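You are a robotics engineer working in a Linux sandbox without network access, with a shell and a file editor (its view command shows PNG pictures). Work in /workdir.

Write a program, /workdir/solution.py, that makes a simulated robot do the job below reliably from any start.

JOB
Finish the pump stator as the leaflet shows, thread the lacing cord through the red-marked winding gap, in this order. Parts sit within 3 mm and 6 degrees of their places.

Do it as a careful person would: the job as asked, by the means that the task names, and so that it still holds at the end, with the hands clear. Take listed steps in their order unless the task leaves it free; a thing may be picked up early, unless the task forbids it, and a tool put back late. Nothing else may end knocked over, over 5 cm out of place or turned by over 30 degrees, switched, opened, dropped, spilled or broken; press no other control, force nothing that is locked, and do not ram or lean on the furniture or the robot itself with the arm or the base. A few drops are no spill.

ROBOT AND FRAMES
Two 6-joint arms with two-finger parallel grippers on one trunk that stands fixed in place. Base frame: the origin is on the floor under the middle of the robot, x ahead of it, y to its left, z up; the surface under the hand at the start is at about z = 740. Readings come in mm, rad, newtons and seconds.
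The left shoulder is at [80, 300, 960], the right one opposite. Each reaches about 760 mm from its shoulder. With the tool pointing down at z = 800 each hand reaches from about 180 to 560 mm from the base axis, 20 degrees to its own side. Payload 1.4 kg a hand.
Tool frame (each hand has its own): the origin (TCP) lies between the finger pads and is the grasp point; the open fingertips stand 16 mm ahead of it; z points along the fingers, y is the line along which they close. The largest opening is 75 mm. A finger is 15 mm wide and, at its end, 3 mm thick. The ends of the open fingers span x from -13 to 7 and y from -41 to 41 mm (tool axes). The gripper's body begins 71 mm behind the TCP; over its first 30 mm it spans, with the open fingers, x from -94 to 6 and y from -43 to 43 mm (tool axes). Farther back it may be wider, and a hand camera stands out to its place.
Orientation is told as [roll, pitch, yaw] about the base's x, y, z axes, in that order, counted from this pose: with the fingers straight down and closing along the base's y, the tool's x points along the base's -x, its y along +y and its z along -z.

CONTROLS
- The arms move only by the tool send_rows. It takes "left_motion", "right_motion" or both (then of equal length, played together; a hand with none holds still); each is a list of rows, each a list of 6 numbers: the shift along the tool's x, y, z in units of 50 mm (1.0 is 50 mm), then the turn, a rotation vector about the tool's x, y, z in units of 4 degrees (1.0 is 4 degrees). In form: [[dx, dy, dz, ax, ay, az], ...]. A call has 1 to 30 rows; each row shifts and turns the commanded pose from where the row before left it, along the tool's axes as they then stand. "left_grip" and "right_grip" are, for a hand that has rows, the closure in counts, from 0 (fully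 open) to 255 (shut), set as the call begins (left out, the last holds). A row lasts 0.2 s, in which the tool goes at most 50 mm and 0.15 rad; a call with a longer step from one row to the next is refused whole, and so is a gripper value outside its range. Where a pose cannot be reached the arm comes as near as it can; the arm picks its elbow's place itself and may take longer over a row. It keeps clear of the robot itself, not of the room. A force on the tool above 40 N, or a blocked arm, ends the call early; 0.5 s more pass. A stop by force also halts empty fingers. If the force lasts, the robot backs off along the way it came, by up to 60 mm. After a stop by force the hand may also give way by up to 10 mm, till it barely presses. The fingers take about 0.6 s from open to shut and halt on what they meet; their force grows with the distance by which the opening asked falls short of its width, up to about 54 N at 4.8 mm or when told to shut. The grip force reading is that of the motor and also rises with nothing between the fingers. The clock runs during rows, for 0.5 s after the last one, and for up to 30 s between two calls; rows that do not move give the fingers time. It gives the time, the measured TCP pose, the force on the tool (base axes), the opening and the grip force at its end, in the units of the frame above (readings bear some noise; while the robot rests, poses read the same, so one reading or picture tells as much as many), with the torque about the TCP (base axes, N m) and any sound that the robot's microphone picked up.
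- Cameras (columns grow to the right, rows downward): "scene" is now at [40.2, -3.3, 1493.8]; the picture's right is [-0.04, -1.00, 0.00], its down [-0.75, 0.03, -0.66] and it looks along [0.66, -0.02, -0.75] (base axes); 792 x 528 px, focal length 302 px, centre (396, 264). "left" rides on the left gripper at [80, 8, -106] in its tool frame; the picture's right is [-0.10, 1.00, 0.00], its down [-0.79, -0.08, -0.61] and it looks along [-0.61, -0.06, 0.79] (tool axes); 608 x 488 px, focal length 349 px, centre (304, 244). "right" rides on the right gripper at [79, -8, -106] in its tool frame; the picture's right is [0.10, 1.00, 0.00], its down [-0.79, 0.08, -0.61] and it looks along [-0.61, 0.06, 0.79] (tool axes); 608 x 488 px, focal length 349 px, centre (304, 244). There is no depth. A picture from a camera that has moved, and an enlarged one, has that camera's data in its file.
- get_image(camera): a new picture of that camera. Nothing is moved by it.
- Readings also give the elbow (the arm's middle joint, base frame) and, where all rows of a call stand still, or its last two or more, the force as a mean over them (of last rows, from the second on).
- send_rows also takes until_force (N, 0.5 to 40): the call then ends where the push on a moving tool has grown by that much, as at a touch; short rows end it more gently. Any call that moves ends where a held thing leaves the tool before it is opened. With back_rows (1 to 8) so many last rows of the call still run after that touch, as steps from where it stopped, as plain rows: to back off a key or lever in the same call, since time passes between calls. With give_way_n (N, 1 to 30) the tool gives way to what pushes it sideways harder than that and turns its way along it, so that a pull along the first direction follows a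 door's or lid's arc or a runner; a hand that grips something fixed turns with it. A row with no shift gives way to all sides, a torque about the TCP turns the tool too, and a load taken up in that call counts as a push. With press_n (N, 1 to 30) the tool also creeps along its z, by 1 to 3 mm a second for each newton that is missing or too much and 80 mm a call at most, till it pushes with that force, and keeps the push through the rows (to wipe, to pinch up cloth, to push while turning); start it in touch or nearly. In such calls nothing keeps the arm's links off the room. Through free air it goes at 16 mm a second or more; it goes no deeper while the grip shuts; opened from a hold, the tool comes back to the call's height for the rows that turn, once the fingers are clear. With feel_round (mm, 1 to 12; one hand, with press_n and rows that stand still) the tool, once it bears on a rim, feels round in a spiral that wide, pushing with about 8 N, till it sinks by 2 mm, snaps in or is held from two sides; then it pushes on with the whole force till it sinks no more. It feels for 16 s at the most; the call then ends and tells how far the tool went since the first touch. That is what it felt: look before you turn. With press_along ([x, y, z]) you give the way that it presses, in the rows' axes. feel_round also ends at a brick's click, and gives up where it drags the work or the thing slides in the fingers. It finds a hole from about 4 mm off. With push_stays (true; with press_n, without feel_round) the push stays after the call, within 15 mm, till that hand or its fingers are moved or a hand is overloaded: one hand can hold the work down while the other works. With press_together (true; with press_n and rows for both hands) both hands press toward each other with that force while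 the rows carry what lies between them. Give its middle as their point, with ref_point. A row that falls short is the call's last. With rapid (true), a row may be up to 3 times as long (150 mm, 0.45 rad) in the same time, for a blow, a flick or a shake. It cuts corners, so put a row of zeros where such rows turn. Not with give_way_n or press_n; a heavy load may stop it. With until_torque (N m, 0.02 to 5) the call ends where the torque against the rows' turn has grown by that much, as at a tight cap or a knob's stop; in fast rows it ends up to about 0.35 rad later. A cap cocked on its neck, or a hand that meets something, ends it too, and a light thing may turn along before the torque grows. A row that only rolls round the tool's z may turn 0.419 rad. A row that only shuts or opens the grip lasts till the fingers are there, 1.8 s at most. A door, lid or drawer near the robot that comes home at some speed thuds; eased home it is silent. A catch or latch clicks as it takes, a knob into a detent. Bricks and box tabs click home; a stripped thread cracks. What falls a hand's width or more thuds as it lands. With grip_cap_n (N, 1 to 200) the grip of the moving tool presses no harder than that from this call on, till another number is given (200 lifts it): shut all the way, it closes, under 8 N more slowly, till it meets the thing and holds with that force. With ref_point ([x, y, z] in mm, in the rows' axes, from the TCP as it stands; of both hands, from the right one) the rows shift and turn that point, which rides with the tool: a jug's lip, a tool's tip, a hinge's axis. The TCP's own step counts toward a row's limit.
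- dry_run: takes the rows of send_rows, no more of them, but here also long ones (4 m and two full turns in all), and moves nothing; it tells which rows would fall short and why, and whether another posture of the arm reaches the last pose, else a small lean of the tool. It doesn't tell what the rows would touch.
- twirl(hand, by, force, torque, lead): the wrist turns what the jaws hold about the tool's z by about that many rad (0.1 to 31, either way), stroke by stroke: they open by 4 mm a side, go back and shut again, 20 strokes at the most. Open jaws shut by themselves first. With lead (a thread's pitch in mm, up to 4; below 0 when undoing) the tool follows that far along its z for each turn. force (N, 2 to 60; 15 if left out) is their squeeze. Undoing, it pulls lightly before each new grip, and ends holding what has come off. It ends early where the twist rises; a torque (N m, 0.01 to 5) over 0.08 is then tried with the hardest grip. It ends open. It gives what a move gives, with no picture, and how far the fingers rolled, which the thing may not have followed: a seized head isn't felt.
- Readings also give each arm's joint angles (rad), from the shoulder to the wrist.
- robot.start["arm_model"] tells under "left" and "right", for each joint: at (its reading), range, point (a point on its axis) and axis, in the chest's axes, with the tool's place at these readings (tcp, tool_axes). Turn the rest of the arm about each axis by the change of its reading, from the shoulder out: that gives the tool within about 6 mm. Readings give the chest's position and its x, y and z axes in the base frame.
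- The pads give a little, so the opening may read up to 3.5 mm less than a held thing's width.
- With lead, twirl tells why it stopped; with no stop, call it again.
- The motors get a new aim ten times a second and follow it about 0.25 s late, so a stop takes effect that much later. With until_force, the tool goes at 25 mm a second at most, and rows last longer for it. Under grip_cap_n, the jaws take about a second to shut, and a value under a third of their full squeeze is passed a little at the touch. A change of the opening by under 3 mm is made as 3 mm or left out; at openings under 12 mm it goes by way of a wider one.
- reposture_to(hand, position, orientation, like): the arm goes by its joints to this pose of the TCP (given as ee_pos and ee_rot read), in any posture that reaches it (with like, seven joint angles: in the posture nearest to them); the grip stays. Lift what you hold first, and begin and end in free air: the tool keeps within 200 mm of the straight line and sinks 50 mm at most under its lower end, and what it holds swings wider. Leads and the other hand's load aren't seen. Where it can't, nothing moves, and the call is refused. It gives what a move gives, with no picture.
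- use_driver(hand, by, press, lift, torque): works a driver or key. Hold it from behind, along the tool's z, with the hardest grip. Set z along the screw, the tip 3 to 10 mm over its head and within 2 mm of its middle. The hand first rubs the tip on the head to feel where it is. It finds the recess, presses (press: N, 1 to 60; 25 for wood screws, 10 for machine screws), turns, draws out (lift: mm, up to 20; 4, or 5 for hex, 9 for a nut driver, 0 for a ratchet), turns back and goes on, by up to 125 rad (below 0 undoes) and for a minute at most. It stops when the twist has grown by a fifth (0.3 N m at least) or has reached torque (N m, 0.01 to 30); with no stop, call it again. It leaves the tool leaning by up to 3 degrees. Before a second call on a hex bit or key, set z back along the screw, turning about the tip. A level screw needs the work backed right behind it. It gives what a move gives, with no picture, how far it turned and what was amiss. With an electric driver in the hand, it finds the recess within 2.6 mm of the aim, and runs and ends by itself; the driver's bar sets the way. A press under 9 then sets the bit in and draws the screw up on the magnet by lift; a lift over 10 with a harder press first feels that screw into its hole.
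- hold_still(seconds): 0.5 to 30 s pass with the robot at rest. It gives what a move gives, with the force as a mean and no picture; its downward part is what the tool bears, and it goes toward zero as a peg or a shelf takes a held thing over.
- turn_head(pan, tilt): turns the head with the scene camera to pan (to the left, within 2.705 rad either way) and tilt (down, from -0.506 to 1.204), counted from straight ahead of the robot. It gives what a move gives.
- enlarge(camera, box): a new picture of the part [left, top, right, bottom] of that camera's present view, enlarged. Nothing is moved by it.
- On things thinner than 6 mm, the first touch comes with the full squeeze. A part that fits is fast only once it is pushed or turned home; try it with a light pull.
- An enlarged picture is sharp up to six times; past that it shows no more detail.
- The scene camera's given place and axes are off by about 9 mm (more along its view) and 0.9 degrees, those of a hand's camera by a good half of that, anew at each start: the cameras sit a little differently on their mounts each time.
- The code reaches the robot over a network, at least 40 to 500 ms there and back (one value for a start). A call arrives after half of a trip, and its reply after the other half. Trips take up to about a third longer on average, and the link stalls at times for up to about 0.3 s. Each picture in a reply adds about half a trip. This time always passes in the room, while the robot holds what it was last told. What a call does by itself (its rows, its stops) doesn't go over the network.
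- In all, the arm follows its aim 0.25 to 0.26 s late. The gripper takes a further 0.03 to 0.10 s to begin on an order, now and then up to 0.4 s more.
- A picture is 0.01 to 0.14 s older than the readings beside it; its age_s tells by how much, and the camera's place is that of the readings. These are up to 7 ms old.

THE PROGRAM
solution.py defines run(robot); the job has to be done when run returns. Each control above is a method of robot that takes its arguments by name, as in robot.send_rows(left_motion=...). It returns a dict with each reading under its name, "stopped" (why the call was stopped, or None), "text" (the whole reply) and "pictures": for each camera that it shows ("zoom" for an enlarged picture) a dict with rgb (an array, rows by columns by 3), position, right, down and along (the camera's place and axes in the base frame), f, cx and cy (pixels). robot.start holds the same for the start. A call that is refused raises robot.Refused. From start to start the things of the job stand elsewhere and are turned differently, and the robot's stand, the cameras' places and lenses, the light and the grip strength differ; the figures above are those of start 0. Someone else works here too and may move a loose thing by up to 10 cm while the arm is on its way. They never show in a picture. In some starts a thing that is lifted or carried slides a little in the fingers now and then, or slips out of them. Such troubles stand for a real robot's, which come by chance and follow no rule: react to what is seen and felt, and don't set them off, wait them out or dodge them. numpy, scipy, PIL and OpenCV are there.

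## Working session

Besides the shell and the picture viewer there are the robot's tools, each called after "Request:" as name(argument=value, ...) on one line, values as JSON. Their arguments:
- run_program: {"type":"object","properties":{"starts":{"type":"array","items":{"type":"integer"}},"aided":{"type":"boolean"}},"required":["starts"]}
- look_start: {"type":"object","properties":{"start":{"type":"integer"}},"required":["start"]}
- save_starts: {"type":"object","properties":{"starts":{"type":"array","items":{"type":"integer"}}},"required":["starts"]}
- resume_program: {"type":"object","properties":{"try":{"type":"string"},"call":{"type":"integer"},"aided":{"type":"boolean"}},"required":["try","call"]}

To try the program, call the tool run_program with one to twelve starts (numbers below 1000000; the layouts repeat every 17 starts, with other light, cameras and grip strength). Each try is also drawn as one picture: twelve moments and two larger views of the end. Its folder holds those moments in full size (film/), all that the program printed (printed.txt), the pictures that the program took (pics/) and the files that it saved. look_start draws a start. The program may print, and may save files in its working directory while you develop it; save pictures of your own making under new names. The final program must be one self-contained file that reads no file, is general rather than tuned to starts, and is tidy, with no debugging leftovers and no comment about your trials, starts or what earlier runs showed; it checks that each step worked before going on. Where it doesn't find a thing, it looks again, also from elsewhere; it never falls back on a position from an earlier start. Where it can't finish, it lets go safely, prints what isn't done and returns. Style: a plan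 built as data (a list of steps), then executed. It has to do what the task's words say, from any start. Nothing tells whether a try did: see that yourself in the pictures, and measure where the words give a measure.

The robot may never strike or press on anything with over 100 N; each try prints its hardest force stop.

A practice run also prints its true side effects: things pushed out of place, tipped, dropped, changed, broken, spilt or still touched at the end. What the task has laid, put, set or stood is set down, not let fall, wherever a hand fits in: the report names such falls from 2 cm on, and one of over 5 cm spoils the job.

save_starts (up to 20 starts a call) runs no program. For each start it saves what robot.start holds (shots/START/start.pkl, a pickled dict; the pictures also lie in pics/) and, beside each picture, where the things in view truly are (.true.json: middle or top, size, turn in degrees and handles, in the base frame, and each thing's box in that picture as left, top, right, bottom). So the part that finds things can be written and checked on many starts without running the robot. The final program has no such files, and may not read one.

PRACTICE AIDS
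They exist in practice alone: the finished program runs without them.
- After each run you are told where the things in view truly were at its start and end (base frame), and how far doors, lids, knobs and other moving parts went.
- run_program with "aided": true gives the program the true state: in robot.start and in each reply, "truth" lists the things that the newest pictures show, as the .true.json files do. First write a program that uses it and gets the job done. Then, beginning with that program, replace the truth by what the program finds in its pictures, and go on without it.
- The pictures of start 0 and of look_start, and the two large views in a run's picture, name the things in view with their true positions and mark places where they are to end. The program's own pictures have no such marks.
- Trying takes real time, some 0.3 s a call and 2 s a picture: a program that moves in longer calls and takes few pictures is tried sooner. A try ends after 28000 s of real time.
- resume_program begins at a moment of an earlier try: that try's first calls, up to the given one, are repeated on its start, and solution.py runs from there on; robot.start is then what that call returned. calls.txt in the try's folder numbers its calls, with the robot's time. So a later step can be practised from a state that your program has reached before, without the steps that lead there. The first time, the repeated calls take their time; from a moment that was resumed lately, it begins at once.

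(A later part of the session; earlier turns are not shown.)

```bash
cd /workdir/dev; cat arm.py hands.py
```

```text
from body import *

# ---------------------------------------------------------------- moving an arm


class Trouble(Exception):
    """A step did not work out."""


class Unreachable(Trouble):
    """An arm can't get to where it is wanted; nothing has moved."""


class Lost(Trouble):
    """A part is not where it should be."""

    def __init__(self, part):
        super().__init__(f"the {part.NAME} is not where it should be")
        self.part = part


class Arm:
    """An arm's readings, the joint angles it was last told, and what is known of its errors."""

    WIDEST = 75.0
    PLAY = np.radians([0.1, 0.06, 0.06, 0.12, 0.18, 0.2])

    def __init__(self, robot, name):
        self.robot, self.name = robot, name
        first, shoulder = np.add(robot.start["arm_model"][name]["point"][:2], robot.start["chest position"])
        self.on_base = Linkage(shift(first[0], first[1], shoulder[2]))
        self.linkage = Linkage(self.on_base.root)
        self.gripper = Gripper(np.sign(first[1]))
        self.offsets, self.untrimmed = np.zeros(6), None
        self.note(robot.start)
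        self.told = self.read.copy()
        picture = robot.start["pictures"][name]
        self.mount = inv(self.tool) @ View(picture).told
        self.lens = picture["f"], np.array(picture["rgb"].shape[1::-1])
        self.held = self.hold = self.in_hand = self.expected = self.partner = self.stopped = None

    def note(self, reply):
        R = Rotation.from_euler("xyz", reply[self.name + "_ee_rot"]).as_matrix() @ POINTING_DOWN
        self.read = self.on_base.solve(pose(R, reply[self.name + "_ee_pos"]))[0]
        self.opening = reply[self.name + "_opening"]
        self.force = np.array(reply.get(self.name + "_mean force", reply[self.name + "_wrist_force"]))

    @property
    def joints(self):
        return self.read + self.offsets

    @property
    def tool(self):
        return self.linkage.tool(self.joints)

    @property
    def aim(self):
        """Where the tool would be if the joints did just as they were told."""
        return self.linkage.tool(self.told + self.offsets)

    @property
    def lag(self):
        return twist_to(self.tool, self.aim)[:3]

    @property
    def camera(self):
        return self.tool @ self.mount

    def joints_for(self, T):
        return self.linkage.solve(T)[0]

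    def spare(self, T):
        return self.linkage.spare(T, self.offsets)

    def limbs(self, joints):
        frames = self.linkage.frames(joints)
        elbow, wrist, hand = (frames[k][:3, 3] for k in (2, 3, 4))
        return frames[-1], [(elbow, wrist, 38), (wrist, hand, 52)]

    def balls(self, joints, opening, carrying=True):
        """The tool's pose, and rows of centre and radius that cover forearm, hand and load."""
        T, limbs = self.limbs(joints)
        hand = self.gripper.balls(opening)
        rows = [np.c_[apply(T, hand[:, :3]), hand[:, 3]]]
        rows += [np.insert(line(a, b, 25), 3, radius, 1) for a, b, radius in limbs]
        if self.held and carrying:
            rows.append(np.insert(apply(T @ self.in_hand, self.held.spots), 3, 0, 1))
        return T, np.vstack(rows)

    def distance(self, points, joints, opening):
        T, limbs = self.limbs(joints)
        found = np.min([rod_distance(points, *limb) for limb in limbs], 0)
        local = apply(inv(T), points)
        rough = np.linalg.norm(local - (0, 0, -70), axis=1) - 140
        near = rough < 30
        rough[near] = self.gripper.distance(local[near], opening)
        return np.minimum(found, rough)

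    def follow(self, path, opening=None, **options):
        """Run through these true joint angles, one row each; False if something stopped the arm."""
        if opening is not None:
            options[self.name + "_grip"] = int(np.clip(round(255 * (1 - opening / self.WIDEST)), 0, 255))
        for first in range(0, len(path), 30):
            chunk = np.array(path[first:first + 30]) - self.offsets
            poses = [self.linkage.tool(joints) for joints in [self.told, *chunk]]
            steps = [inv(a) @ b for a, b in zip(poses, poses[1:])]
            rows = [[*(step[:3, 3] / 50), *(np.degrees(rotvec(step[:3, :3])) / 4)] for step in steps]
            reply = self.robot.send_rows(**{self.name + "_motion": rows}, **options)
            trailing = self.told - self.read
            for arm in (self, self.partner):
                arm.note(reply)
            self.stopped = reply["stopped"] or ("out of reach" if "out of reach" in reply["text"] else None)
            self.told = self.read + trailing * (not reply["stopped"]) if self.stopped else chunk[-1]
            for arm in (self, self.partner):
                if arm.held and arm.opening < arm.hold.width / 3 - 0.4:
                    raise Lost(arm.held)
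            if self.stopped:
                return False
        return True

    def swing(self, start, goal, step=36.0):
        """Joint angles on the straight way between two postures, a row apart."""
        samples = [self.linkage.tool(joints) for joints in np.linspace(start, goal, 6)]
        gaps = np.array([apart(a, b) for a, b in zip(samples, samples[1:])])
        rows = 5 * max((gaps / (step, min(step / 5, 7.5))).max(), np.abs(goal - start).max() / 5 / 0.14)
        return list(np.linspace(start, goal, int(rows) + 2)[1:])

    def straight(self, start, goal, step=12.0):
        """Joint angles on the straight way between two tool poses."""
        distance, angle = apart(start, goal)
        rows = int(max(distance / step, angle / min(step / 2, 7))) + 1
        twist = twist_to(start, goal)
        return [self.joints_for(nudged(start, twist * (k + 1) / rows)) for k in range(rows)]

    def glide(self, goal, step=12.0, pause=3, **options):
        path = self.straight(self.aim, goal, step)
        return self.follow(path + path[-1:] * pause, **options)

    def rest(self, rows=1, **options):
        return self.follow([self.told + self.offsets] * rows, **options)

    @property
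    def trimmed(self):
        return self.untrimmed is not None

    def trim(self, T):
        """Correct the arm's place by T, for the neighbourhood of this posture."""
        if not self.trimmed:
            self.untrimmed = self.linkage.root
        self.linkage.root = squared(T @ self.linkage.root)

    def untrim(self):
        if self.trimmed:
            self.linkage.root, self.untrimmed = self.untrimmed, None

    def keep(self, part, hold):
        self.held, self.hold = part, hold
        self.in_hand = self.expected = inv(hold.T)

    def let_go(self, gape):
        self.held = None
        self.rest(4, opening=self.hold.width + gape)

    def sensitivity(self, point):
        """How a pose seen at this point shifts with each joint's offset and with the camera's mount."""
        frames = self.linkage.frames(self.joints)
        columns = []
        for T, axis in zip(frames, self.linkage.AXES):
            axis = T[:3, :3] @ axis
            columns.append(np.r_[np.cross(axis, point - T[:3, 3]), axis])
        return np.hstack([np.array(columns).T, leverage(frames[-1], point)])


class Calibration:
    """A Kalman filter over the robot's place at the stator, its joint offsets and its camera mounts."""

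    def __init__(self, arms):
        self.slices = {arm: slice(6 + 12 * k, 18 + 12 * k) for k, arm in enumerate(arms)}
        each = np.r_[np.radians([1.0, 1.0, 1.0, 2.5, 2.5, 2.5]), spread(6, 0.5)]
        self.P = np.diag(np.r_[12, 12, 3, np.radians([0.01, 0.01, 1.0]), each, each] ** 2)

    def move_base(self, T):
        for arm in self.slices:
            arm.linkage.root = T @ arm.linkage.root
            if arm.trimmed:
                arm.untrimmed = T @ arm.untrimmed

    def set_mount(self, arm, mount, covariance):
        arm.mount = mount
        block = slice(self.slices[arm].start + 6, self.slices[arm].stop)
        self.P[block, block] = covariance + np.diag(spread(0.3, 0.05) ** 2)

    def model(self, arm, point):
        H = np.zeros((6, len(self.P)))
        H[:, self.slices[arm]] = arm.sensitivity(point)
        H[:, :6] = np.eye(6)
        H[:3, 3:6] = -cross_matrix(point)
        play = H[:, self.slices[arm]][:, :6] * arm.PLAY
        return H, play @ play.T + np.diag(spread(0.5, 0.1) ** 2)

    def doubt(self, arm, point):
        """The covariance of where this arm's camera would see a pose that is fixed to the bench."""
        H, noise = self.model(arm, point)
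        return H @ self.P @ H.T + noise

    def learn(self, arm, seen, covariance):
        """Take in a sighting of the stator, given in the camera's frame."""
        total = np.zeros(len(self.P))
        for _ in range(3):
            found = arm.camera @ seen
            H, noise = self.model(arm, found[:3, 3])
            gain = self.P @ H.T @ np.linalg.inv(H @ self.P @ H.T + noise + 4 * covariance)
            change = gain @ (twist_to(found, HERE) + H @ total) - total
            total += change
            self.move_base(nudged(HERE, change[:6]))
            for each, block in self.slices.items():
                each.offsets = each.offsets + change[block][:6]
                each.mount = nudged(HERE, change[block][6:]) @ each.mount
        self.P = (np.eye(len(self.P)) - gain @ H) @ self.P
        joints = np.arange(6) + self.slices[arm].start
        self.P[joints, joints] += (0.3 * arm.PLAY) ** 2
from grips import *

# ---------------------------------------------------------------- taking hold of parts


class Hands(Planner):
    DRIFT = np.diag(spread(0.8, 0.4) ** 2)
    SNUG = np.r_[1.2, 0.4, 1.2, np.radians([1, 2, 1])]
    SLID = np.r_[5, 0.4, 5, np.radians([1.5, 10, 1.5])]

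    def settle(self, arm, goal, tolerance, tries=5):
        """Bring the tool to the goal by its readings, but no deeper than what it bears on."""
        moving = arm.glide(goal)
        for _ in range(tries):
            miss = twist_to(arm.tool, goal)[:3]
            log("  settle", miss, arm.force)
            miss[2] *= miss[2] > 0 or arm.force[2] < 3.5
            if not moving or np.linalg.norm(miss * (1, 1, 0.7)) < tolerance:
                break
            moving = arm.glide(shift(0.8 * miss) @ arm.aim)

    def lead(self, arm, carried, goal, way, step, force=3.5, steer=0.6):
        """Advance a pose that rides on the tool along this way to the goal; False if it bears on something first."""
        lag = max(arm.lag @ way, 0)
        for _ in range(30):
            here = arm.tool @ carried
            miss = twist_to(here, goal)
            ahead = miss[:3] @ way
            log("  lead", ahead, miss[:3] - ahead * way, "lag", arm.lag, arm.force)
            if ahead < 1.2:
                return True
            if -arm.force @ way > force or arm.lag @ way > lag + 12:
                break
            advance = min(ahead, max(ahead / 2, 2.5), step) * way + steer * (miss[:3] - ahead * way)
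            turning = steer * miss[3:] * (np.linalg.norm(miss[3:]) > np.radians(1))
            if not arm.glide(nudged(here, np.r_[advance, turning]) @ inv(here) @ arm.aim, pause=2):
                break
        return False

    def exposed(self, part):
        """Points along a part that are not sunk in a rack, the stator or a hand."""
        points = apply(part.T, part.spine(0, part.LENGTH))
        covered = self.solid_for(None, HERE, part)(points)
        return points if covered.all() else points[~covered]

    def look_at(self, arm, part, doubt, tries, wider=None):
        """Find a part in a hand's own picture, as that arm's readings place it; a poor fit is tried again with the wider doubt."""
        stray = np.sqrt(np.diag(doubt)[:3].max())
        view = self.screen(self.photo(arm, part.centre, part.LENGTH + 25 + 5 * stray), part)
        fit = locate(part, [view], part.T, doubt, tries)
        if fit.share < 0.7 and wider is not None:
            other = locate(part, [view], part.T, wider, 8)
            log("  wide", fit.share, "->", other.share, other.count, twist_to(part.T, other.T))
            fit = other if other.share > max(fit.share + 0.15, 0.75) else fit
        log("look", arm.name, part.NAME, fit.share, fit.count, twist_to(part.T, fit.T),
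            np.sqrt(np.diag(fit.covariance))[:3] if fit.count else None, view=view, items=[(part, fit.T)])
        return fit if fit.count >= 15 else Fit(part.T)

    def lookout(self, arm, part, tool, again):
        """A posture near this hold from which the part is seen from another side."""
        near = arm.joints_for(tool @ shift(-Z * self.BACK_OFF)) + self.chance.normal(0, 0.4 * again, 6)
        unwanted = np.array([unit(part.centre - (tool @ arm.mount)[:3, 3]), part.T[:3, 2]])
        others = [arm.partner.joints] if arm.partner.held else []
        alike = 0.8 if part.racked or others else 0.4

        def cost(sights, postures):
            return np.abs(postures - near) @ (2, 2, 1, 1, 1, 0.5) + 10 * np.maximum(np.abs(sights @ unwanted.T) - alike, 0).sum(1)

        try:
            return self.vantage(arm, self.exposed(part), part, cost, (0 if others else 15, 70), (170, 240), others)
        except Unreachable:
            return arm.joints_for(tool @ shift(-Z * self.BACK_OFF))

    def make_out(self, arm, part, hold, doubt, opening, demands=(0.72, 0.62, 0.52, 0.45)):
        """Look at a part from one place after another till the best fit meets the demand; gives it with its sight line, or None."""
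        sightings = []
        for again, demand in enumerate(demands):
            self.travel(arm, self.lookout(arm, part, part.T @ hold.T, again > 0), opening)
            fit = self.look_at(arm, part, np.diag(doubt ** 2) * (3 if again else 1), 24 if again else 8)
            sightings.append((fit, np.r_[unit(part.centre - arm.camera[:3, 3]), 0, 0, 0]))
            best = max(sightings, key=lambda sighting: sighting[0].share)
            if best[0].share > demand:
                return best
        return None

    def close_in(self, arm, part, hold, doubt):
        """Steer a hand to just short of its hold on a part, by its own pictures."""
        sighting = self.make_out(arm, part, hold, doubt, hold.opening)
        if not sighting:
            raise Trouble(f"the {part.NAME} is not to be seen in the other hand") if arm.partner.held else Lost(part)
        fit, sight = sighting
        if part.racked and not arm.partner.held:
            family = next(family for family in self.racks if isinstance(part, family))
            self.move_rack(family, apply(fit.T, part.middle) - part.centre, part)
        part.T, doubt = fit.T, fit.covariance + 3 * self.DRIFT
        self.travel(arm, arm.joints_for(part.T @ hold.T @ shift(-Z * self.BACK_OFF)))
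        self.settle(arm, part.T @ hold.T @ shift(-Z * 14), 2.5)
        fit = self.look_at(arm, part, doubt, 3, doubt + np.outer(sight, sight) * 6 ** 2)
        if fit.share > 0.4:
            part.T = fit.T

    def grasp(self, arm, part, hold, doubt):
        self.close_in(arm, part, hold, doubt)
        self.settle(arm, part.T @ hold.T, 1.2)
        astray = twist_to(HERE, inv(part.T @ hold.T) @ arm.tool)
        arm.rest(5, opening=0)
        log("closed", arm.opening, astray, arm.force)
        if not -3.5 < arm.opening - hold.width < 2 or arm.opening < min(hold.width - 2, 0.7):
            self.back_off(arm, hold.opening)
            raise Trouble(f"the fingers missed the {part.NAME}")
        arm.keep(part, Hold(hold.T @ nudged(HERE, astray * (1, 0, 1, 0, 1, 0)), hold.width))

    def back_off(self, arm, opening):
        arm.held = None
        arm.rest(4, opening=opening)
        arm.glide(arm.aim @ shift(-Z * (self.BACK_OFF + 10)))

    def move_rack(self, family, way, without):
        """Where one part of a rack proves to stand elsewhere, so does the rest of that rack."""
        way = way * (1, 1, 0)
        self.racks[family] = [(middle + way, half) for middle, half in self.racks[family]]
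        for part in self.standing([without]):
            if isinstance(part, family) and part.racked and not part.seated:
                part.T = shift(way) @ part.T

    def slack(self, arm, doubt):
        """The covariance of the held part's pose for this doubt in the tool's frame."""
        lever = leverage(arm.tool, (arm.tool @ arm.in_hand)[:3, 3])
        return lever @ np.diag(doubt ** 2) @ lever.T

    def fit_held(self, arm, view, may_have_slid=True):
        """Find the held part in its own hand's picture; a fit that is too poor has no covariance."""
        part, prior = arm.held, arm.tool @ arm.expected
        self.screen(view, part)
        fit = refine(part, [view], arm.tool @ arm.in_hand, self.slack(arm, self.SNUG), (8, 5, 3, 2), prior)
        if fit.share < 0.7 and may_have_slid:
            other = locate(part, [view], prior, self.slack(arm, self.SLID), 8, 2)
            log("  wide", other.share, other.count, twist_to(HERE, inv(prior) @ other.T))
            if other.share > max(fit.share + 0.25, 0.65) and other.count > 40:
                log("SLID")
                fit = other
                arm.keep(part, Hold(inv(fit.T) @ arm.tool, arm.hold.width))
        log("held", part.NAME, fit.share, fit.count, twist_to(HERE, inv(prior) @ fit.T), view=view, items=[(part, fit.T)])
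        if fit.share < 0.3:
            return Fit(part.T)
        arm.in_hand, part.T = inv(arm.tool) @ fit.T, fit.T
        return fit

    def inspect(self, arm):
        """See how the held part sits in the fingers."""
        arm.held.T = arm.tool @ arm.in_hand
        return self.fit_held(arm, self.photo(arm, arm.held.centre, arm.held.LENGTH + 40))

    def pick(self, chain):
        """Take a part up. The opening can't tell that a sheet is held, so where that doesn't show, its place has to be empty."""
        (arm, hold), part = chain.links[0], chain.part
        doubt = np.r_[7, 7, 3.2, np.radians([2, 2, 2])] if part.racked else spread(3.5, 2)
        part.T = part.home = chain.start
        self.grasp(arm, part, hold, doubt)
        part.home, part.seated = part.T, False
        arm.glide(shift(Z * 40) @ arm.aim, 6)
        if self.inspect(arm).share < 0.6 and hold.width < 2:
            part.T = part.home
            if self.make_out(arm, part, hold, doubt, None, (0.72,)):
                arm.held = None
                raise Trouble(f"the fingers missed the {part.NAME}")
            part.T = arm.tool @ arm.in_hand

    def hand_over(self, chain):
        (giver, given), (taker, taken) = chain.links[:2]
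        part = giver.held
        self.travel(giver, giver.joints_for(self.meeting(giver, given, taken)))
        self.inspect(giver)
        if giver.hold is given:
            checkpoint(self, "meeting")
            self.grasp(taker, part, taken, spread(4, 2))
            self.back_off(giver, given.opening)
            self.inspect(taker)

    def sight_rests(self, view, trusted):
        """Make a hand camera's picture agree with the bodkin's rests, if it shows them; a trusted one tells where they are."""
        boxes = self.racks[Separator][-3:]
        origin, stray = shift(boxes[1][0]), 7 if trusted else 4
        rests = Rests([(middle - origin[:3, 3], half) for middle, half in boxes])
        view.screens = [lambda points: np.any([(np.abs(points - middle) < half - 0.3).all(1) for middle, half in self.boxes], 0)]
        fit = locate(rests, [view], origin, np.r_[stray, stray, 3, np.radians([0.5, 0.5, 1])], 12, 5)
        log("rests", fit.share, fit.count, twist_to(origin, fit.T), view=view, items=[(rests, fit.T)])
        if fit.share > 0.55 and fit.count > 60:
            way = twist_to(origin, fit.T)[:3] * (trusted, trusted, 0)
            self.move_rack(Separator, way, None)
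            view.T = shift(way) @ origin @ inv(fit.T) @ view.T

    def hovering(self, part, T):
        """The gap between a part at this pose and what it would rest on."""
        return self.gap(np.insert(apply(T, part.spots), 3, 0, 1), [part])

    def set_down(self, arm, tools):
        """Lower the held part onto the bench under the roomiest of these tool poses, and let go."""
        part = arm.held
        tools = [shift(Z * (BENCH + 15 - min(apply(T @ arm.in_hand, part.spots)[:, 2].min(), T[2, 3] - 16))) @ T for T in tools]
        tool = max(tools, key=lambda T: min(arm.spare(T), self.clearance(arm, arm.joints_for(T))))
        self.travel(arm, arm.joints_for(tool))
        self.lead(arm, HERE, shift(-Z * 25) @ tool, -Z, 4)
        part.T, part.lost = arm.tool @ arm.in_hand, True
        self.back_off(arm, arm.hold.opening)

    def put_away(self, arm):
        """Lay the held part on a free spot of the bench; one that bears on something is let go where it is."""
        if self.hovering(arm.held, arm.tool @ arm.in_hand) > 1:
            spots = itertools.product((-140, -180, -220), (0, 60, -60, 120, -120), (0, 40, -40))
            self.set_down(arm, [shift(x, y, 0) @ tool_axes(heading, 35) for x, y, heading in spots])
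        else:
            self.back_off(arm, arm.hold.opening)

    def refit_lying(self, part, view, T, camera, doubt):
        """Fit a lying part, which another camera saw at T, trying all resting poses that look the same from there."""
        centre, axis = apply(T, part.middle), T[:3, 2]
        sight = unit(centre - camera[:3, 3])
        hinge = unit(np.cross(sight, axis))
        poses = [shift(centre + sight * depth) @ headed(turn(hinge, angle)[:3, :3] @ axis) @ inv(headed(axis)) @ shift(-centre) @ T
                 for depth in np.arange(-15, 16, 3.0) for angle in range(-32, 33, 4)]
        covariance = np.diag(doubt ** 2)
        covariance[:3, :3] += np.outer(sight, sight) * 6 ** 2
        covariance[3:, 3:] += np.outer(hinge, hinge) * np.radians(10) ** 2
        lever = leverage(shift(centre), T[:3, 3])
        resting = [each for each in poses if abs(self.hovering(part, each)) < 1.9]
        return best_fit(part, [view], resting, 2.5 * doubt[0], T, lever @ covariance @ lever.T)

    def weigh(self, part, view, guesses, camera, doubt):
        """The best of these rated poses, which that camera gave, after a fit to another picture."""
        fits = [(merit, self.refit_lying(part, view, T, camera, doubt)) for merit, T in guesses]
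        rated = [(merit + fit.merit + part.favour(view, fit.T), fit.T) for merit, fit in fits if fit.share > 0.35 and fit.count > 20]
        rated = sorted(rated, key=lambda guess: -guess[0])[:4]
        log("study", [(round(m, 2), round(f.merit, 2), round(f.share, 2), apply(f.T, part.middle).round(1), f.T[2, :3].round(2)) for m, f in fits],
            view=view, items=[(part, rated[0][1])] if rated else [])
        if not rated:
            raise Lost(part)
        return rated

    def study(self, part, camera):
        """Find out from two sides how a lying part lies; that camera has told roughly where."""
        arm = min(self.arms, key=lambda arm: np.linalg.norm(arm.linkage.root[:3, 3] - part.centre))
        guesses, doubt = [(0, part.T @ S) for S in part.LOOKALIKES], spread(3, 3)
        for elevations, trusted in (((65, 85), True), ((25, 40), False)):
            def cost(sights, postures):
                return np.abs(postures - arm.joints).max(1) + 5 * np.abs(sights @ part.T[:3, 2])

            self.travel(arm, self.vantage(arm, self.exposed(part), part, cost, elevations, (170, 240)))
            view = self.photo(arm, part.centre, part.LENGTH + 70)
            self.sight_rests(view, trusted)
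            guesses = self.weigh(part, self.screen(view, part), guesses, camera, doubt)
            part.T, camera, doubt = guesses[0][1], view.T, spread(1.2, 1.2)
        for _ in range(3):
            part.T = shift(-Z * np.clip(self.hovering(part, part.T), -1.2, 1.2)) @ part.T
        return part.T

    def find(self, part):
        """Search the bench for a lying part; one that lies nowhere may still stand in its rack."""
        part.lost = True
        for T, camera in itertools.islice(self.sightings(part), 8):
            with contextlib.suppress(Lost, Unreachable):
                part.T = self.study(type(part)(T), camera)
                part.lost = part.racked = part.seated = False
                log_truth(part.NAME)
                return
        if not part.racked:
            raise Lost(part)
        part.T, part.lost = part.home, False

    def way_out(self, part):
        """The level way into the open for a lying part, or None if nothing stands close beside it."""
        def gap(way, distance, rise):
            return self.hovering(part, shift(way * distance + Z * rise) @ part.T)

        ways = unit(np.cross(Z, part.T[:3, 2])) * [[1], [-1]]
        if min(gap(way, distance, 2) for way in ways for distance in range(2, 23, 2)) > 0:
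            return None
        return max(ways, key=lambda way: sum(gap(way, distance, 2 + distance / 4) for distance in range(2, 29, 2)))

    def carry_out(self, chain, way):
        """Lift a part that is hemmed in and put it down in the open."""
        arm, hold = chain.links[0]
        self.pick(chain)
        self.set_down(arm, [shift(way * distance) @ chain.start @ hold.T for distance in (25, 30, 35)])

    def sweep_out(self, part, way):
        """Set one finger down behind a part that no grip fits round, and draw it along this way, bearing lightly."""
        options = []
        for side, tilt, along, height in itertools.product((-1, 1), (0, 15, 30, 45), range(-12, 13, 4), (1, 3, 5)):
            axes = headed(side * np.cross(way, Z)) @ tool_axes(0, tilt) @ shift(-Gripper.FRONT, 0, -Gripper.TIP)
            tool = shift(part.centre + part.T[:3, 2] * along + way * 7 + Z * height) @ axes
            for arm in self.arms:
                stroke = np.array([tool @ shift(-Z * self.BACK_OFF), tool, shift(way * 20) @ tool])
                spare = arm.spare(stroke).min()
                gap = min(self.room_at(arm, T, 24, part) for T in stroke) if spare > 6 else 0
                if gap > 0.5:
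                    options.append((scarce(spare, 45, 60) + scarce(gap, 3, 2) + abs(along) / 2 + tilt / 15, len(options), arm, tool))
        if not options:
            raise Trouble(f"no finger reaches the {part.NAME}")
        arm, tool = min(options)[2:]
        log("sweep", len(options), min(options)[0], arm.name, tool[:3, 2], tool[:3, 3] - part.centre)
        hold = Hold(inv(part.T) @ tool, 0, gape=24)
        self.close_in(arm, part, hold, spread(3.5, 2))
        start = part.T @ hold.T
        self.settle(arm, shift(Z * 6) @ start, 1.2)
        self.lead(arm, HERE, shift(Z * 2) @ start, -Z, 3)
        hanging = arm.lag[2]
        self.lead(arm, HERE, shift(-Z * 12) @ start, -Z, 2, 2.5)
        log("swept from", hanging, view=self.photo(arm, part.centre, 100))
        sinking = True
        for _ in range(40):
            before = arm.tool[2, 3]
            arm.glide(shift(way * 1.2 * (not sinking) + Z * (hanging - 2 - arm.lag[2])) @ arm.aim, pause=1)
            sinking = before - arm.tool[2, 3] > 0.4
            log("  sweep", twist_to(start, arm.tool)[:3], arm.lag, arm.force)
            if twist_to(start, arm.tool)[:3] @ way > 20:
                break
        log("swept to", view=self.photo(arm, part.centre, 100))
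        arm.glide(shift(Z * 45) @ arm.aim, 6)
        part.T, part.lost = shift(way * 10) @ part.T, True
```

```bash
cd /workdir/dev; cat work.py
```

```text
from hands import *

# ---------------------------------------------------------------- putting parts in


class Fitter(Hands):
    def post(self, arm, tools, points, part, stay=True):
        """Send the other hand's camera to where it sees these points from the side while the arm's tool takes these poses."""
        watcher = arm.partner
        own = unit(points.mean(0) - (tools[0] @ arm.mount)[:3, 3])
        near = watcher.joints + self.chance.normal(0, 0.5 * (not stay), 6)

        def cost(sights, postures):
            return np.abs(postures - near).max(1) + 10 * np.maximum(np.abs(sights @ own) - 0.5, 0)

        others = [arm.joints_for(tool) for tool in tools] + [arm.joints]
        try:
            self.travel(watcher, self.vantage(watcher, points, part, cost, (15, 60), (220, 320), others, stay), insist=False)
        except Unreachable:
            self.park(watcher)
        else:
            if not watcher.trimmed:
                self.sight_stator(self.photo(watcher, Z * 25, 200), 12)

    def watch(self, arm, point, span, part):
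        """A picture of a part from an arm's camera that the stator has set right, or None."""
        local = apply(inv(arm.camera), point)
        if not (arm.trimmed and local[2] < 510 and (np.abs(local[:2]) < local[2] * arm.lens[1] / arm.lens[0] / 2).all()):
            return None
        view = self.photo(arm, point, span)
        self.sight_stator(view)
        return self.screen(view, part)

    def measure(self, arm, seat, span=125):
        """Set the held part's pose right by pictures of it with the stator."""
        part = arm.held
        part.T = arm.tool @ arm.in_hand
        point = (part.centre + seat.over(seat.T, seat.STROKE)[:3, 3]) / 2
        own = self.photo(arm, point, span)
        placed = self.sight_stator(own, 4 if arm.trimmed else 16)
        part.T = arm.tool @ arm.in_hand
        lever, snug = leverage(HERE, part.T[:3, 3]), self.slack(arm, self.SNUG)
        placed = self.DRIFT * (2 if arm.trimmed else 12) if placed is None else 4 * lever @ placed @ lever.T + self.DRIFT / 4
        view = seat.watched and self.watch(arm.partner, point, span, part)
        held = self.fit_held(arm, own, not view or locate(part, [view], part.T, placed + 4 * snug).share < 0.7).covariance
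        if view:
            self.compare(arm, view, placed, 4 * (snug if held is None else held), seat.offset(part.T)[0] > seat.STROKE + 8)

    def compare(self, arm, view, placed, held, in_the_open):
        """Correct the hand's place and the part's place in it, with these covariances, by the other hand's picture."""
        part = arm.held
        fit, slack = locate(part, [view], part.T, placed + held, 3), self.slack(arm, self.SLID)
        if fit.share < 0.75 and in_the_open:
            other = locate(part, [view], part.T, placed + slack, 12)
            log("  wide", fit.share, fit.merit, "->", other.share, other.merit, twist_to(part.T, other.T))
            if other.share > 0.8 and other.merit > fit.merit + 0.2:
                fit, held = other, slack
        miss = twist_to(part.T, fit.T)
        log("watched", fit.share, fit.count, miss, view=view, items=[(part, fit.T)])
        if fit.share > 0.6 and fit.count >= 20:
            arm.trim(nudged(part.T, placed @ np.linalg.solve(placed + held, miss)) @ inv(part.T))
            arm.in_hand, part.T = inv(arm.tool) @ fit.T, fit.T
            if held is slack and (np.array(apart(arm.expected, arm.in_hand)) > (3, 5)).any():
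                log("SLID by watcher")
                arm.keep(part, Hold(inv(arm.in_hand), arm.hold.width))

    def enter(self, arm, seat, chain):
        """Line the held part up with the seat's mouth and lead it in; True if the pictures show it inside."""
        def lead(lift):
            self.lead(arm, arm.in_hand, seat.over(chain.way, lift), -seat.out, 3, seat.FORCE)

        self.measure(arm, seat)
        lead(seat.STROKE + 4)
        for _ in range(6):
            self.measure(arm, seat)
            lift, miss = seat.offset(arm.held.T)
            log("AT", lift - seat.STROKE, miss)
            if np.linalg.norm(miss) < seat.PLAY:
                break
            arm.glide(shift(-0.8 * miss) @ seat.over(arm.aim, max(seat.STROKE + 5 - lift, 0)))
        checkpoint(self, "mouth")
        depth, arm.expected = min(seat.ENTRY, seat.STROKE - chain.lift), arm.in_hand
        lead(seat.STROKE - depth)
        self.measure(arm, seat)
        lift, miss = seat.offset(arm.held.T)
        log("ENTRY", lift < seat.STROKE - depth / 2 and np.linalg.norm(miss) < seat.ASTRAY, lift - seat.STROKE, miss)
        if lift > seat.STROKE - depth / 2 or np.linalg.norm(miss) > seat.ASTRAY:
            return False
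        self.lead(arm, arm.in_hand, seat.over(chain.way, chain.lift), -seat.out, 7, seat.FORCE + 2.5, 0.2)
        checkpoint(self, "release")
        self.measure(arm, seat)
        seat.released = max(seat.offset(arm.held.T)[0], 0)
        log("RELEASE", seat.released < min(seat.STROKE - 0.7 * depth, chain.lift + 14), seat.offset(arm.held.T))
        return seat.released < min(seat.STROKE - 0.7 * depth, chain.lift + 14)

    def insert(self, chain, seat):
        """Put the held part into its seat and let go; False if it has slid so that it needs another hold."""
        arm, hold = chain.links[0]
        part = arm.held
        tools = [seat.over(chain.way, lift) @ hold.T for lift in (seat.STROKE, chain.lift, seat.STROKE + self.APPROACH)]
        self.travel(arm, arm.joints_for(tools[-1]))
        points = np.vstack([apply(seat.over(chain.way, seat.STROKE + 4), part.spine(0, part.LENGTH * 0.6)),
                            apply(seat.T, part.spine(*part.SHOWN))])
        checkpoint(self, "approach")
        for attempt in range(6):
            seat.watched = attempt >= seat.ALONE
            if seat.watched:
                self.post(arm, tools, points, part, attempt % 2 == 0)
            self.measure(arm, seat, 200)
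            if arm.hold is not hold:
                return False
            self.lead(arm, arm.in_hand, seat.over(chain.way, seat.STROKE + self.HOVER), -seat.out, 14, 8)
            seat.part, seat.arm, part.seated = part, arm, True
            if self.enter(arm, seat, chain):
                arm.let_go(5)
                arm.glide(seat.over(arm.aim, seat.RETREAT), 6)
                return True
            part.seated, seat.released = False, np.inf
            arm.glide(seat.over(arm.aim, seat.STROKE + 25 - min(seat.offset(part.T)[0], seat.STROKE - seat.ENTRY)), 5)
            arm.keep(part, arm.hold)
        raise Trouble(f"the {part.NAME} would not go in")

    def look_across(self, arm, seat):
        """Take a camera to where it sees a seat across the bore."""
        way = apply(turn(Z, self.chance.uniform(-25, 25)), unit(seat.T[:3, 3] * (1, 1, 0)))
        points = apply(seat.T, seat.part.spine(*seat.part.SHOWN))
        with contextlib.suppress(Unreachable):
            self.travel(arm, self.vantage(arm, points, seat.part, lambda sights, _: -sights @ way, (25, 50), (170, 260),
                                          [arm.partner.joints]), insist=False)
            self.sight_stator(self.photo(arm, Z * 25, 200), 12)

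    def examine(self, seat, lookers):
        """Find how the part has come to rest in its seat; where it doesn't show, these arms look from elsewhere in turn."""
        part = seat.part
        point = apply(seat.T, Z * np.mean(part.SHOWN))
        for looker in (None, *lookers):
            if looker:
                self.look_across(looker, seat)
            views = [self.watch(arm, point, 130, part) for arm in self.arms if looker or seat.watched or arm is seat.arm]
            T = seat.find([view for view in views if view])
            for view in filter(None, views):
                log("examine", view.arm.name, view=view, items=[(part, seat.T if T is None else T)])
            log_truth(part.NAME)
            if T is not None:
                part.T, part.seated, part.lost = T, True, False
                return
        part.seated = False
        raise Lost(part)

    def touching(self, arm, tool, way, part, T):
        """Where the shut fingers, coming along this way toward a tool pose, first touch a part that stands at T."""
        balls, tool = arm.gripper.balls(0), shift(-way * 20) @ tool
        for _ in range(12):
            gap = min((part.distance(apply(inv(T) @ tool, balls[:, :3])) - balls[:, 3]).min(),
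                      arm.gripper.distance(apply(inv(tool) @ T, part.spots), 0).min())
            if gap < 0.2:
                break
            tool = shift(way * gap) @ tool
        return tool

    def fingering(self, part, way, points, goal):
        """An arm and the two ends of a stroke of its shut fingers that pushes the part to the goal, near one of the points."""
        tools = []
        for heading, tilt, roll in itertools.product(range(0, 360, 15), range(0, 80, 8), range(-90, 91, 30)):
            axes = tool_axes(heading, tilt) @ turn(Z, roll)
            corners = apply(axes, Gripper.SHUT_TIP)
            leading = corners @ (way - Z / 2)
            tools += [shift(point - corners[leading > leading.max() - 2].mean(0)) @ axes for point in points]
        tools, options = np.array(tools), []
        for arm in self.arms:
            spares = np.min([arm.spare(shift(by) @ tools) for by in (Z * 35 - way * 5, way * 10)], 0)
            for k in self.chance.permutation(np.flatnonzero(spares > 6))[:200]:
                if self.room_at(arm, tools[k], 0, part) > 0.5:
                    first = shift(-way * 5) @ self.touching(arm, tools[k], way, part, part.T)
                    last = self.touching(arm, tools[k], way, part, goal)
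                    gap = min(self.room_at(arm, T, 0, part) for T in (shift(Z * 35) @ first, first, last))
                    spare = min(spares[k], arm.spare(last))
                    if gap > 0.5 and spare > 4:
                        cost = scarce(gap, 5, 16) + scarce(spare, 45, 60) + apart(first, tools[k])[0] / 2 + 3 * first[2, 2]
                        options.append((cost, len(options), arm, first, last))
        if not options:
            raise Trouble(f"no finger reaches the {part.NAME}")
        log("fingering", len(options), min(options)[0], min(options)[2].name, min(options)[3][:3, 1:].T, twist_to(*min(options)[3:]))
        return min(options)[2:]

    def nudge(self, seat, way, points, goal):
        """Push a seated part along this way, near one of these points, with the shut fingertips till it would stand at the goal."""
        part = seat.part
        arm, first, last = self.fingering(part, way, points, goal)
        above = shift(Z * 35) @ first
        self.travel(arm, arm.joints_for(above), 0)
        self.post(arm, [first, last, above], self.exposed(part), part)
        for height in (35, 12, 0):
            self.settle(arm, shift(Z * height) @ first, 2.5 if height else 1.5)
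            self.sight_stator(self.photo(arm, part.centre, 160), 12)
        self.lead(arm, HERE, last, way, 3, 8)
        log("nudged", twist_to(last, arm.tool), view=self.photo(arm.partner, part.centre, 100))
        arm.glide(shift(-way * 6) @ arm.aim, 3)
        arm.glide(shift(Z * 40) @ arm.aim, 6)

    def plan_for(self, seat):
        """The chain for the part in the hand, or for the handiest one; a hemmed-in part is first brought into the open."""
        holder = self.holder
        parts = [part for part in self.parts if isinstance(part, seat.kind) and (not part.seated or holder and holder.held is part)]
        for moves in range(5):
            if all(part.lost for part in parts):
                self.find(parts[0])
            known = [part for part in parts if not part.lost]
            chain = self.chain(seat, known, holder)
            part = chain.part if chain else known[0]
            way = None if holder or part.racked or moves == 4 or chain and len(chain.links) == 1 else self.way_out(part)
            if way is None:
                break
            if chain:
                self.carry_out(chain, way)
            else:
                self.sweep_out(part, way)
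        if not chain:
            raise Trouble("no grip takes it there")
        return chain

    def place(self, seat):
        for _ in range(12):
            chain = self.plan_for(seat)
            if not chain.links[0][0].held:
                self.pick(chain)
            elif len(chain.links) > 1:
                self.hand_over(chain)
            elif self.insert(chain, seat):
                return
        raise Trouble("it keeps sliding in the fingers")

    def fit(self, seat):
        """Put a part into its seat and see that it sits right; one that was lost there is looked for there once more."""
        if seat.part and seat.part.lost and not self.holder:
            with contextlib.suppress(Lost):
                self.examine(seat, (seat.arm, seat.arm.partner))
        for _ in range(6):
            if self.holder or not (seat.part and seat.part.seated):
                self.place(seat)
                checkpoint(self, "placed")
            self.examine(seat, (seat.arm.partner, seat.arm) * 2)
            push = seat.remedy(seat.part)
            if not push:
                return
            self.nudge(seat, *push)
        raise Trouble("it won't sit right")
```

```bash
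cd /workdir/dev; cat shapes.py | sed -n 1,260p
```

```text
from vision import *

# ---------------------------------------------------------------- the stator and its parts

BENCH = -95.0


class Stator:
    """Its frame has the origin in the middle of the stack's top and x toward the open slots."""

    PITCH = 22.5
    BORE, TOOTH, OUTSIDE = 40.9, 6.23, 75.0
    RING = (50.0, 70.0, 16.0, 31.0)
    SLOT, WEDGE_TOP, WEDGE_REST = 44.4, 11.0, 9.0
    GROOVE, GROOVE_FLOOR, GROOVE_PLAY = 60.0, 18.5, 1.25
    LEAD, COLLAR_TOP, LEAD_TOP, COLLAR, WIRE = 66.0, 39.0, 93.0, 4.25, 1.4
    LEADS = {"blue": 112.5, "yellow": 90.0, "red": 67.5}
    OPEN_SLOTS = (-56.25, -33.75, -11.25, 11.25, 33.75, 56.25)
    POCKETS = (22.5, -22.5, -67.5)
    TIES = (45, 0, -45, -90, 135, 157.5, 180, -157.5)
    GAP, KNOT = -135.0, (-63.0, -33.0, 24.0)
    MARK = (4.55, 16.5, 62.0)
    POSTS = (180, 60, -60)
    TIE = (1.8, 49.0, 71.0, 32.0)

    def __init__(self):
        self.spots = np.vstack([line(station(angle, self.LEAD, 36)[:3, 3], station(angle, self.LEAD, 92)[:3, 3], 3)
                                for angle in self.LEADS.values()])
        self.wedged = {a for a in np.arange(-168.75, 180, self.PITCH) if a not in self.OPEN_SLOTS}

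    def solid(self, points):
        x, y, z = points.T
        radius, angle = np.hypot(x, y), np.degrees(np.arctan2(y, x))
        beside = np.abs(np.radians(angle % self.PITCH - self.PITCH / 2)) * radius
        inner, outer, low, high = self.RING
        stack = (z < -0.3) & (radius > self.BORE + 0.8) & (radius < self.OUTSIDE - 0.4)
        ring = ((radius - (inner + outer) / 2) / 10.8) ** 4 + ((z - (low + high) / 2) / 8.3) ** 4 < 1
        legs = (z > 0) & (z < high - 5) & (radius > 48.5) & (radius < 61) & (beside < 4.3 + np.maximum(z - 8, 0) / 2)
        wedges = (z < self.WEDGE_TOP - 0.4) & (np.abs(radius - self.SLOT) < 1.2) & (beside < 4.2)
        return stack | ring | legs | (wedges & np.isin(self.slot_of(points), list(self.wedged)))

    def distance(self, points):
        flat = np.c_[np.hypot(points[:, 0], points[:, 1]), points[:, 2]]
        found = [box_distance(flat, (58, -45), (17, 45)), box_distance(flat, (60, 23.5), (6.5, 4)) - 4.5,
                 box_distance(flat, (54, 8), (7, 8)), box_distance(flat, (47, -91), (47, 4))]
        found += [box_distance(apply(inv(station(angle)), points), (85, 0, -58), (12, 10, 35)) for angle in self.POSTS]
        found.append(self.lead_distance(points))
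        found.append(np.where(np.isin(self.slot_of(points), list(self.wedged)),
                              box_distance(flat, (self.SLOT, 0), (1.6, self.WEDGE_TOP)), np.inf))
        return np.min(found, 0)

    def lead_distance(self, points):
        feet = [station(angle, self.LEAD)[:3, 3] for angle in self.LEADS.values()]
        return np.min([rod_distance(points, foot + Z * 31, foot + Z * top, radius)
                       for foot in feet for top, radius in ((self.LEAD_TOP - 1.5, 1.5), (36, self.COLLAR))], 0)

    def slot_of(self, points):
        return (np.degrees(np.arctan2(points[:, 1], points[:, 0])) // self.PITCH + 0.5) * self.PITCH

    def features(self, eye):
        """The edges of teeth, wedges, leads, the red mark, ties and the stack that face the eye."""
        def facing(T, sign):
            return sign * apply(inv(T), eye)[0] > 0.3 * np.linalg.norm(eye[:2] - T[:2, 3])

        for angle in np.arange(0, 360, self.PITCH):
            T, w = station(angle, self.BORE), self.TOOTH
            if facing(T, -1):
                yield moved(T, edge((0, 1 - w, 0), (0, w - 1, 0), Z, DARK, 1.2))
                for side in (-1, 1):
                    yield moved(T, edge((0, side * w, -1), (0, side * w, -25), side * Y, DIM, 2))
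        for angle in self.wedged:
            T = station(angle, self.SLOT)
            yield moved(T, box_edges(apply(inv(T), eye), (1.5, 4.5), 2, self.WEDGE_TOP, RED, foot=False))
        for colour, angle in self.LEADS.items():
            centre = station(angle, self.LEAD)[:3, 3]
            cue = {"blue": BLUE, "yellow": (-1.0, 1.4, -0.3, 0), "red": (0.4, -1.4, 1.0, 0)}[colour]
            yield flanks(eye, centre, self.COLLAR, self.COLLAR_TOP - 7, self.COLLAR_TOP - 1, cue, 0.7)
            yield flanks(eye, centre, self.WIRE, self.COLLAR_TOP + 3, self.LEAD_TOP - 2, EITHER, 2)
            away = unit(np.r_[centre[:2] - eye[:2], 0]) * np.sign(eye[2] - self.LEAD_TOP)
            top, across = centre + Z * self.LEAD_TOP + away * 0.8, np.cross(Z, away) * 0.5
            yield edge(top - across, top + across, Z + away, EITHER, 0.2)
        half, drop, start = self.MARK
        for radius, sign in ((self.OUTSIDE + 0.1, 1), (self.BORE - 0.1, -1)):
            T = station(self.GAP, radius)
            if facing(T, sign):
                for side in (-1, 1):
                    yield moved(T, edge((0, side * half, -1), (0, side * half, 1 - drop), side * Y, RED, 1))
                yield moved(T, edge((0, 1 - half, -drop), (0, half - 1, -drop), -Z, RED, 0.4))
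        if eye[2] > 15:
            T = station(self.GAP)
            yield moved(T, edge((start, 1 - half, 0), (start, half - 1, 0), -X, RED, 0.6))
            for side in (-1, 1):
                yield moved(T, edge((start + 1, side * half, 0), (74, side * half, 0), side * Y, RED, 1))
            rim = arc(self.OUTSIDE, 0, (1, 0), EITHER, 3)
            yield rim[(unit(eye - rim[:, :3]) * rim[:, 6:9]).sum(1) < 0]
        for angle in self.TIES:
            T = station(angle)
            half, inner, outer, top = self.TIE
            sight = unit(apply(inv(T), eye) - (60, 0, top))
            for side in (-1, 1):
                if sight[2] > 0.3 and abs(sight[1]) < 1.2 * sight[2]:
                    yield moved(T, edge((56, side * half, top), (64, side * half, top), side * Y, WHITE, 1.2))
                for radius, sign in ((inner, -1), (outer, 1)):
                    if sign * sight[0] > 0.6:
                        yield moved(T, edge((radius, side * half, 20), (radius, side * half, 27), side * Y, WHITE, 1.2))
        if np.hypot(*eye[:2]) > self.OUTSIDE + 5:
            yield flanks(eye, np.zeros(3), self.OUTSIDE, -25, -1, EITHER, 1.5)

    def edges(self, eye):
        rows = np.vstack(list(self.features(eye)))
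        return rows[~hidden(rows[:, :3], eye, self.solid)]


def box_edges(eye, half, low, high, cue, foot=True, trim=0.8, step=1.5):
    """The contour of an upright box."""
    lows, highs = np.r_[-half[0], -half[1], low], np.r_[half[0], half[1], high]
    rows = []
    for along in range(3):
        i, j = (along + 1) % 3, (along + 2) % 3
        for si in (-1, 1):
            for sj in (-1, 1):
                corner = np.where(np.eye(3)[i] * si + np.eye(3)[j] * sj > 0, highs, lows)
                on_foot = along != 2 and corner[2] == low
                if ((eye[i] - corner[i]) * si > 0) != ((eye[j] - corner[j]) * sj > 0) and (foot or not on_foot):
                    a, b = corner.copy(), corner.copy()
                    a[along], b[along] = lows[along] + trim, highs[along] - trim
                    rows.append(edge(a, b, np.eye(3)[i] * si + np.eye(3)[j] * sj, cue, step))
    return np.vstack(rows) if rows else np.zeros((0, 13))


def level_ring(half, z):
    return np.array([(x * half[0], y * half[1], z) for x in (-1, 1) for y in (-1, 1)])


class Part:
    """A loose part. Its frame has the origin at the end that goes in first, and z along its length.

    In its rack, which is RACK high, that end stands FOOT over the bench. SHOWN is the stretch that shows when it is in place.
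    It may lie at any of the ROLLS; LOOKALIKES are the turns that can't be told from afar then. A search is SURE at that rating.
    """

    TURNS, ROLLS, LOOKALIKES, CORD, SURE = (0, 180), (0,), (HERE, turn(Z, 90)), np.inf, 0.45
    seated = lost = False

    def __init__(self, T, racked=False):
        self.T, self.home, self.racked = T, T, racked
        self.middle = Z * self.LENGTH / 2
        self.half = np.r_[self.HALF, self.LENGTH / 2]
        self.spots = np.vstack([line(corner, corner + Z * self.LENGTH, 4) for corner in level_ring(self.HALF, 0)])

    @classmethod
    def symmetries(cls):
        return [flip @ turn(Z, angle) for flip in (HERE, shift(Z * cls.LENGTH) @ turn(X, 180)) for angle in cls.TURNS]

    def twins(self):
        """The poses that this part may be taken to have; one from a rack keeps its sides as they are."""
        return [self.T] if self.racked else [self.T @ S for S in self.symmetries()]

    def edges(self, eye):
        return contour(self.CORNERS, eye, self.CUE)

    def distance(self, points):
        return box_distance(points, self.middle, self.half)

    @classmethod
    def lying(cls, roll=0):
        """Its pose when it lies level with its middle at the origin and its leading end toward x."""
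        return turn(Y, -90) @ turn(Z, roll) @ shift(-Z * cls.LENGTH / 2)

    def favour(self, view, T):
        """What else in a picture speaks for this pose."""
        return 0.0

    @property
    def centre(self):
        return apply(self.T, self.middle)

    def spine(self, low, high):
        return line(Z * low, Z * high, 3)


class Wedge(Part):
    NAME, CUE, HALF, LENGTH = "slot wedge", (1.0, -1.4, 0, 0), (1.5, 4.5), 62.0
    FOOT, RACK, SHOWN = 8.0, 28.0, (55, 62)
    CORNERS = np.vstack([level_ring((1, 3.5), 0), level_ring(HALF, 2), level_ring(HALF, 60), level_ring((1, 3.5), 62)])


class Sleeve(Part):
    HALF, LENGTH = (3.8, 3.8), 45.0
    FOOT, RACK, SHOWN, LOOKALIKES = 20.0, 20.0, (10, 45), (HERE,)
    CORNERS = np.array([station(angle, radius, z)[:3, 3] for angle in range(0, 360, 15)
                        for radius, z in ((3.4, 0), (3.82, 0.4), (3.82, 44.6), (3.4, 45))])

    def edges(self, eye):
        """Its contour, and the near half of the rim that faces the eye."""
        toward = np.degrees(np.arctan2(eye[1], eye[0]))
        rims = [arc(3.45, z, (0, way), EITHER, 0.3, (toward - 50, toward + 50))
                for z, way in ((0.15, -1), (self.LENGTH - 0.15, 1)) if way * unit(eye - Z * z)[2] > 0.3]
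        return np.vstack([contour(self.CORNERS, eye, self.CUE, (1.5, 0.3)), *rims])

    def twins(self):
        return [T @ turn(Z, angle) for T in super().twins()[::2] for angle in range(0, 360, 15)]

    def distance(self, points):
        return box_distance(np.c_[np.hypot(points[:, 0], points[:, 1]), points[:, 2]], (0, 22.5), (3.8, 22.5))


class BlueSleeve(Sleeve):
    NAME, CUE, COLOUR = "blue sleeve", BLUE, "blue"


class YellowSleeve(Sleeve):
    NAME, CUE, COLOUR, SURE = "yellow sleeve", YELLOW, "yellow", 0.36


class RedSleeve(Sleeve):
    NAME, CUE, COLOUR, SURE = "red sleeve", RED, "red", 0.55


class Separator(Part):
    """A thin sheet, bent round a centre that lies on its -x."""

    NAME, CUE, HALF, LENGTH = "phase separator", STRAW, (0.5, 17.0), 28.0
    FOOT, RACK, SHOWN = 12.0, 20.0, (20, 28)
    RADIUS, SPAN, TURNS, SURE = 60.0, 16.3, (0,), 0.38
    # Their rack goes on in a plate with the bodkin's two rests: middles, from the last separator, and half sizes.
    RACK_END = (((-1, 31, 10), (25, 7, 10)), ((-1, 82, 2), (14, 44, 2)), ((-1, 77, 7), (10, 3, 7)), ((-1, 117, 7), (10, 3, 7)))

    def __init__(self, T, racked=False):
        super().__init__(T, racked)
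        self.spots = np.array([self.on_sheet(angle, z) for angle in np.linspace(-self.SPAN, self.SPAN, 9)
                               for z in np.linspace(0, self.LENGTH, 6)])
        joints = np.array([[self.on_sheet(angle, z, out) for z in (0, self.LENGTH) for out in (-self.HALF[0], self.HALF[0])]
                           for angle in np.linspace(-self.SPAN, self.SPAN, 6)])
        self.pieces = np.concatenate([joints[:-1], joints[1:]], 1)

    def on_sheet(self, angle, z, out=0.0):
        return station(angle, self.RADIUS + out, z)[:3, 3] - X * self.RADIUS

    def spine(self, low, high):
        return self.spots[(self.spots[:, 2] >= low) & (self.spots[:, 2] <= high)]

    def edges(self, eye):
        return outline(self.pieces, eye, self.CUE)

    def distance(self, points):
        x, y, z = (points + X * self.RADIUS).T
        return box_distance(np.c_[np.hypot(x, y) - self.RADIUS, np.arctan2(y, x) * self.RADIUS, z], self.middle, self.half)


class Bodkin(Part):
    """Its point leads; the cord leaves its other end and reaches CORD mm from the knot on the stator."""

    NAME, CUE, HALF, LENGTH, CORD = "lacing bodkin", YELLOW, (1.5, 2.5), 58.0, 270.0
    SHOWN, ROLLS, EYE = (0, 15), (0, 90), 54.0
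    LOOKALIKES = [flip @ turn(Z, roll) for flip in (HERE, shift(Z * LENGTH) @ turn(X, 180)) for roll in range(0, 360, 90)]
    CORNERS = np.vstack([level_ring((1.35, 0.15), 0.4), level_ring((1.35, 2.3), 8), level_ring((1.35, 2.3), 57.9)])

    @classmethod
    def symmetries(cls):
```

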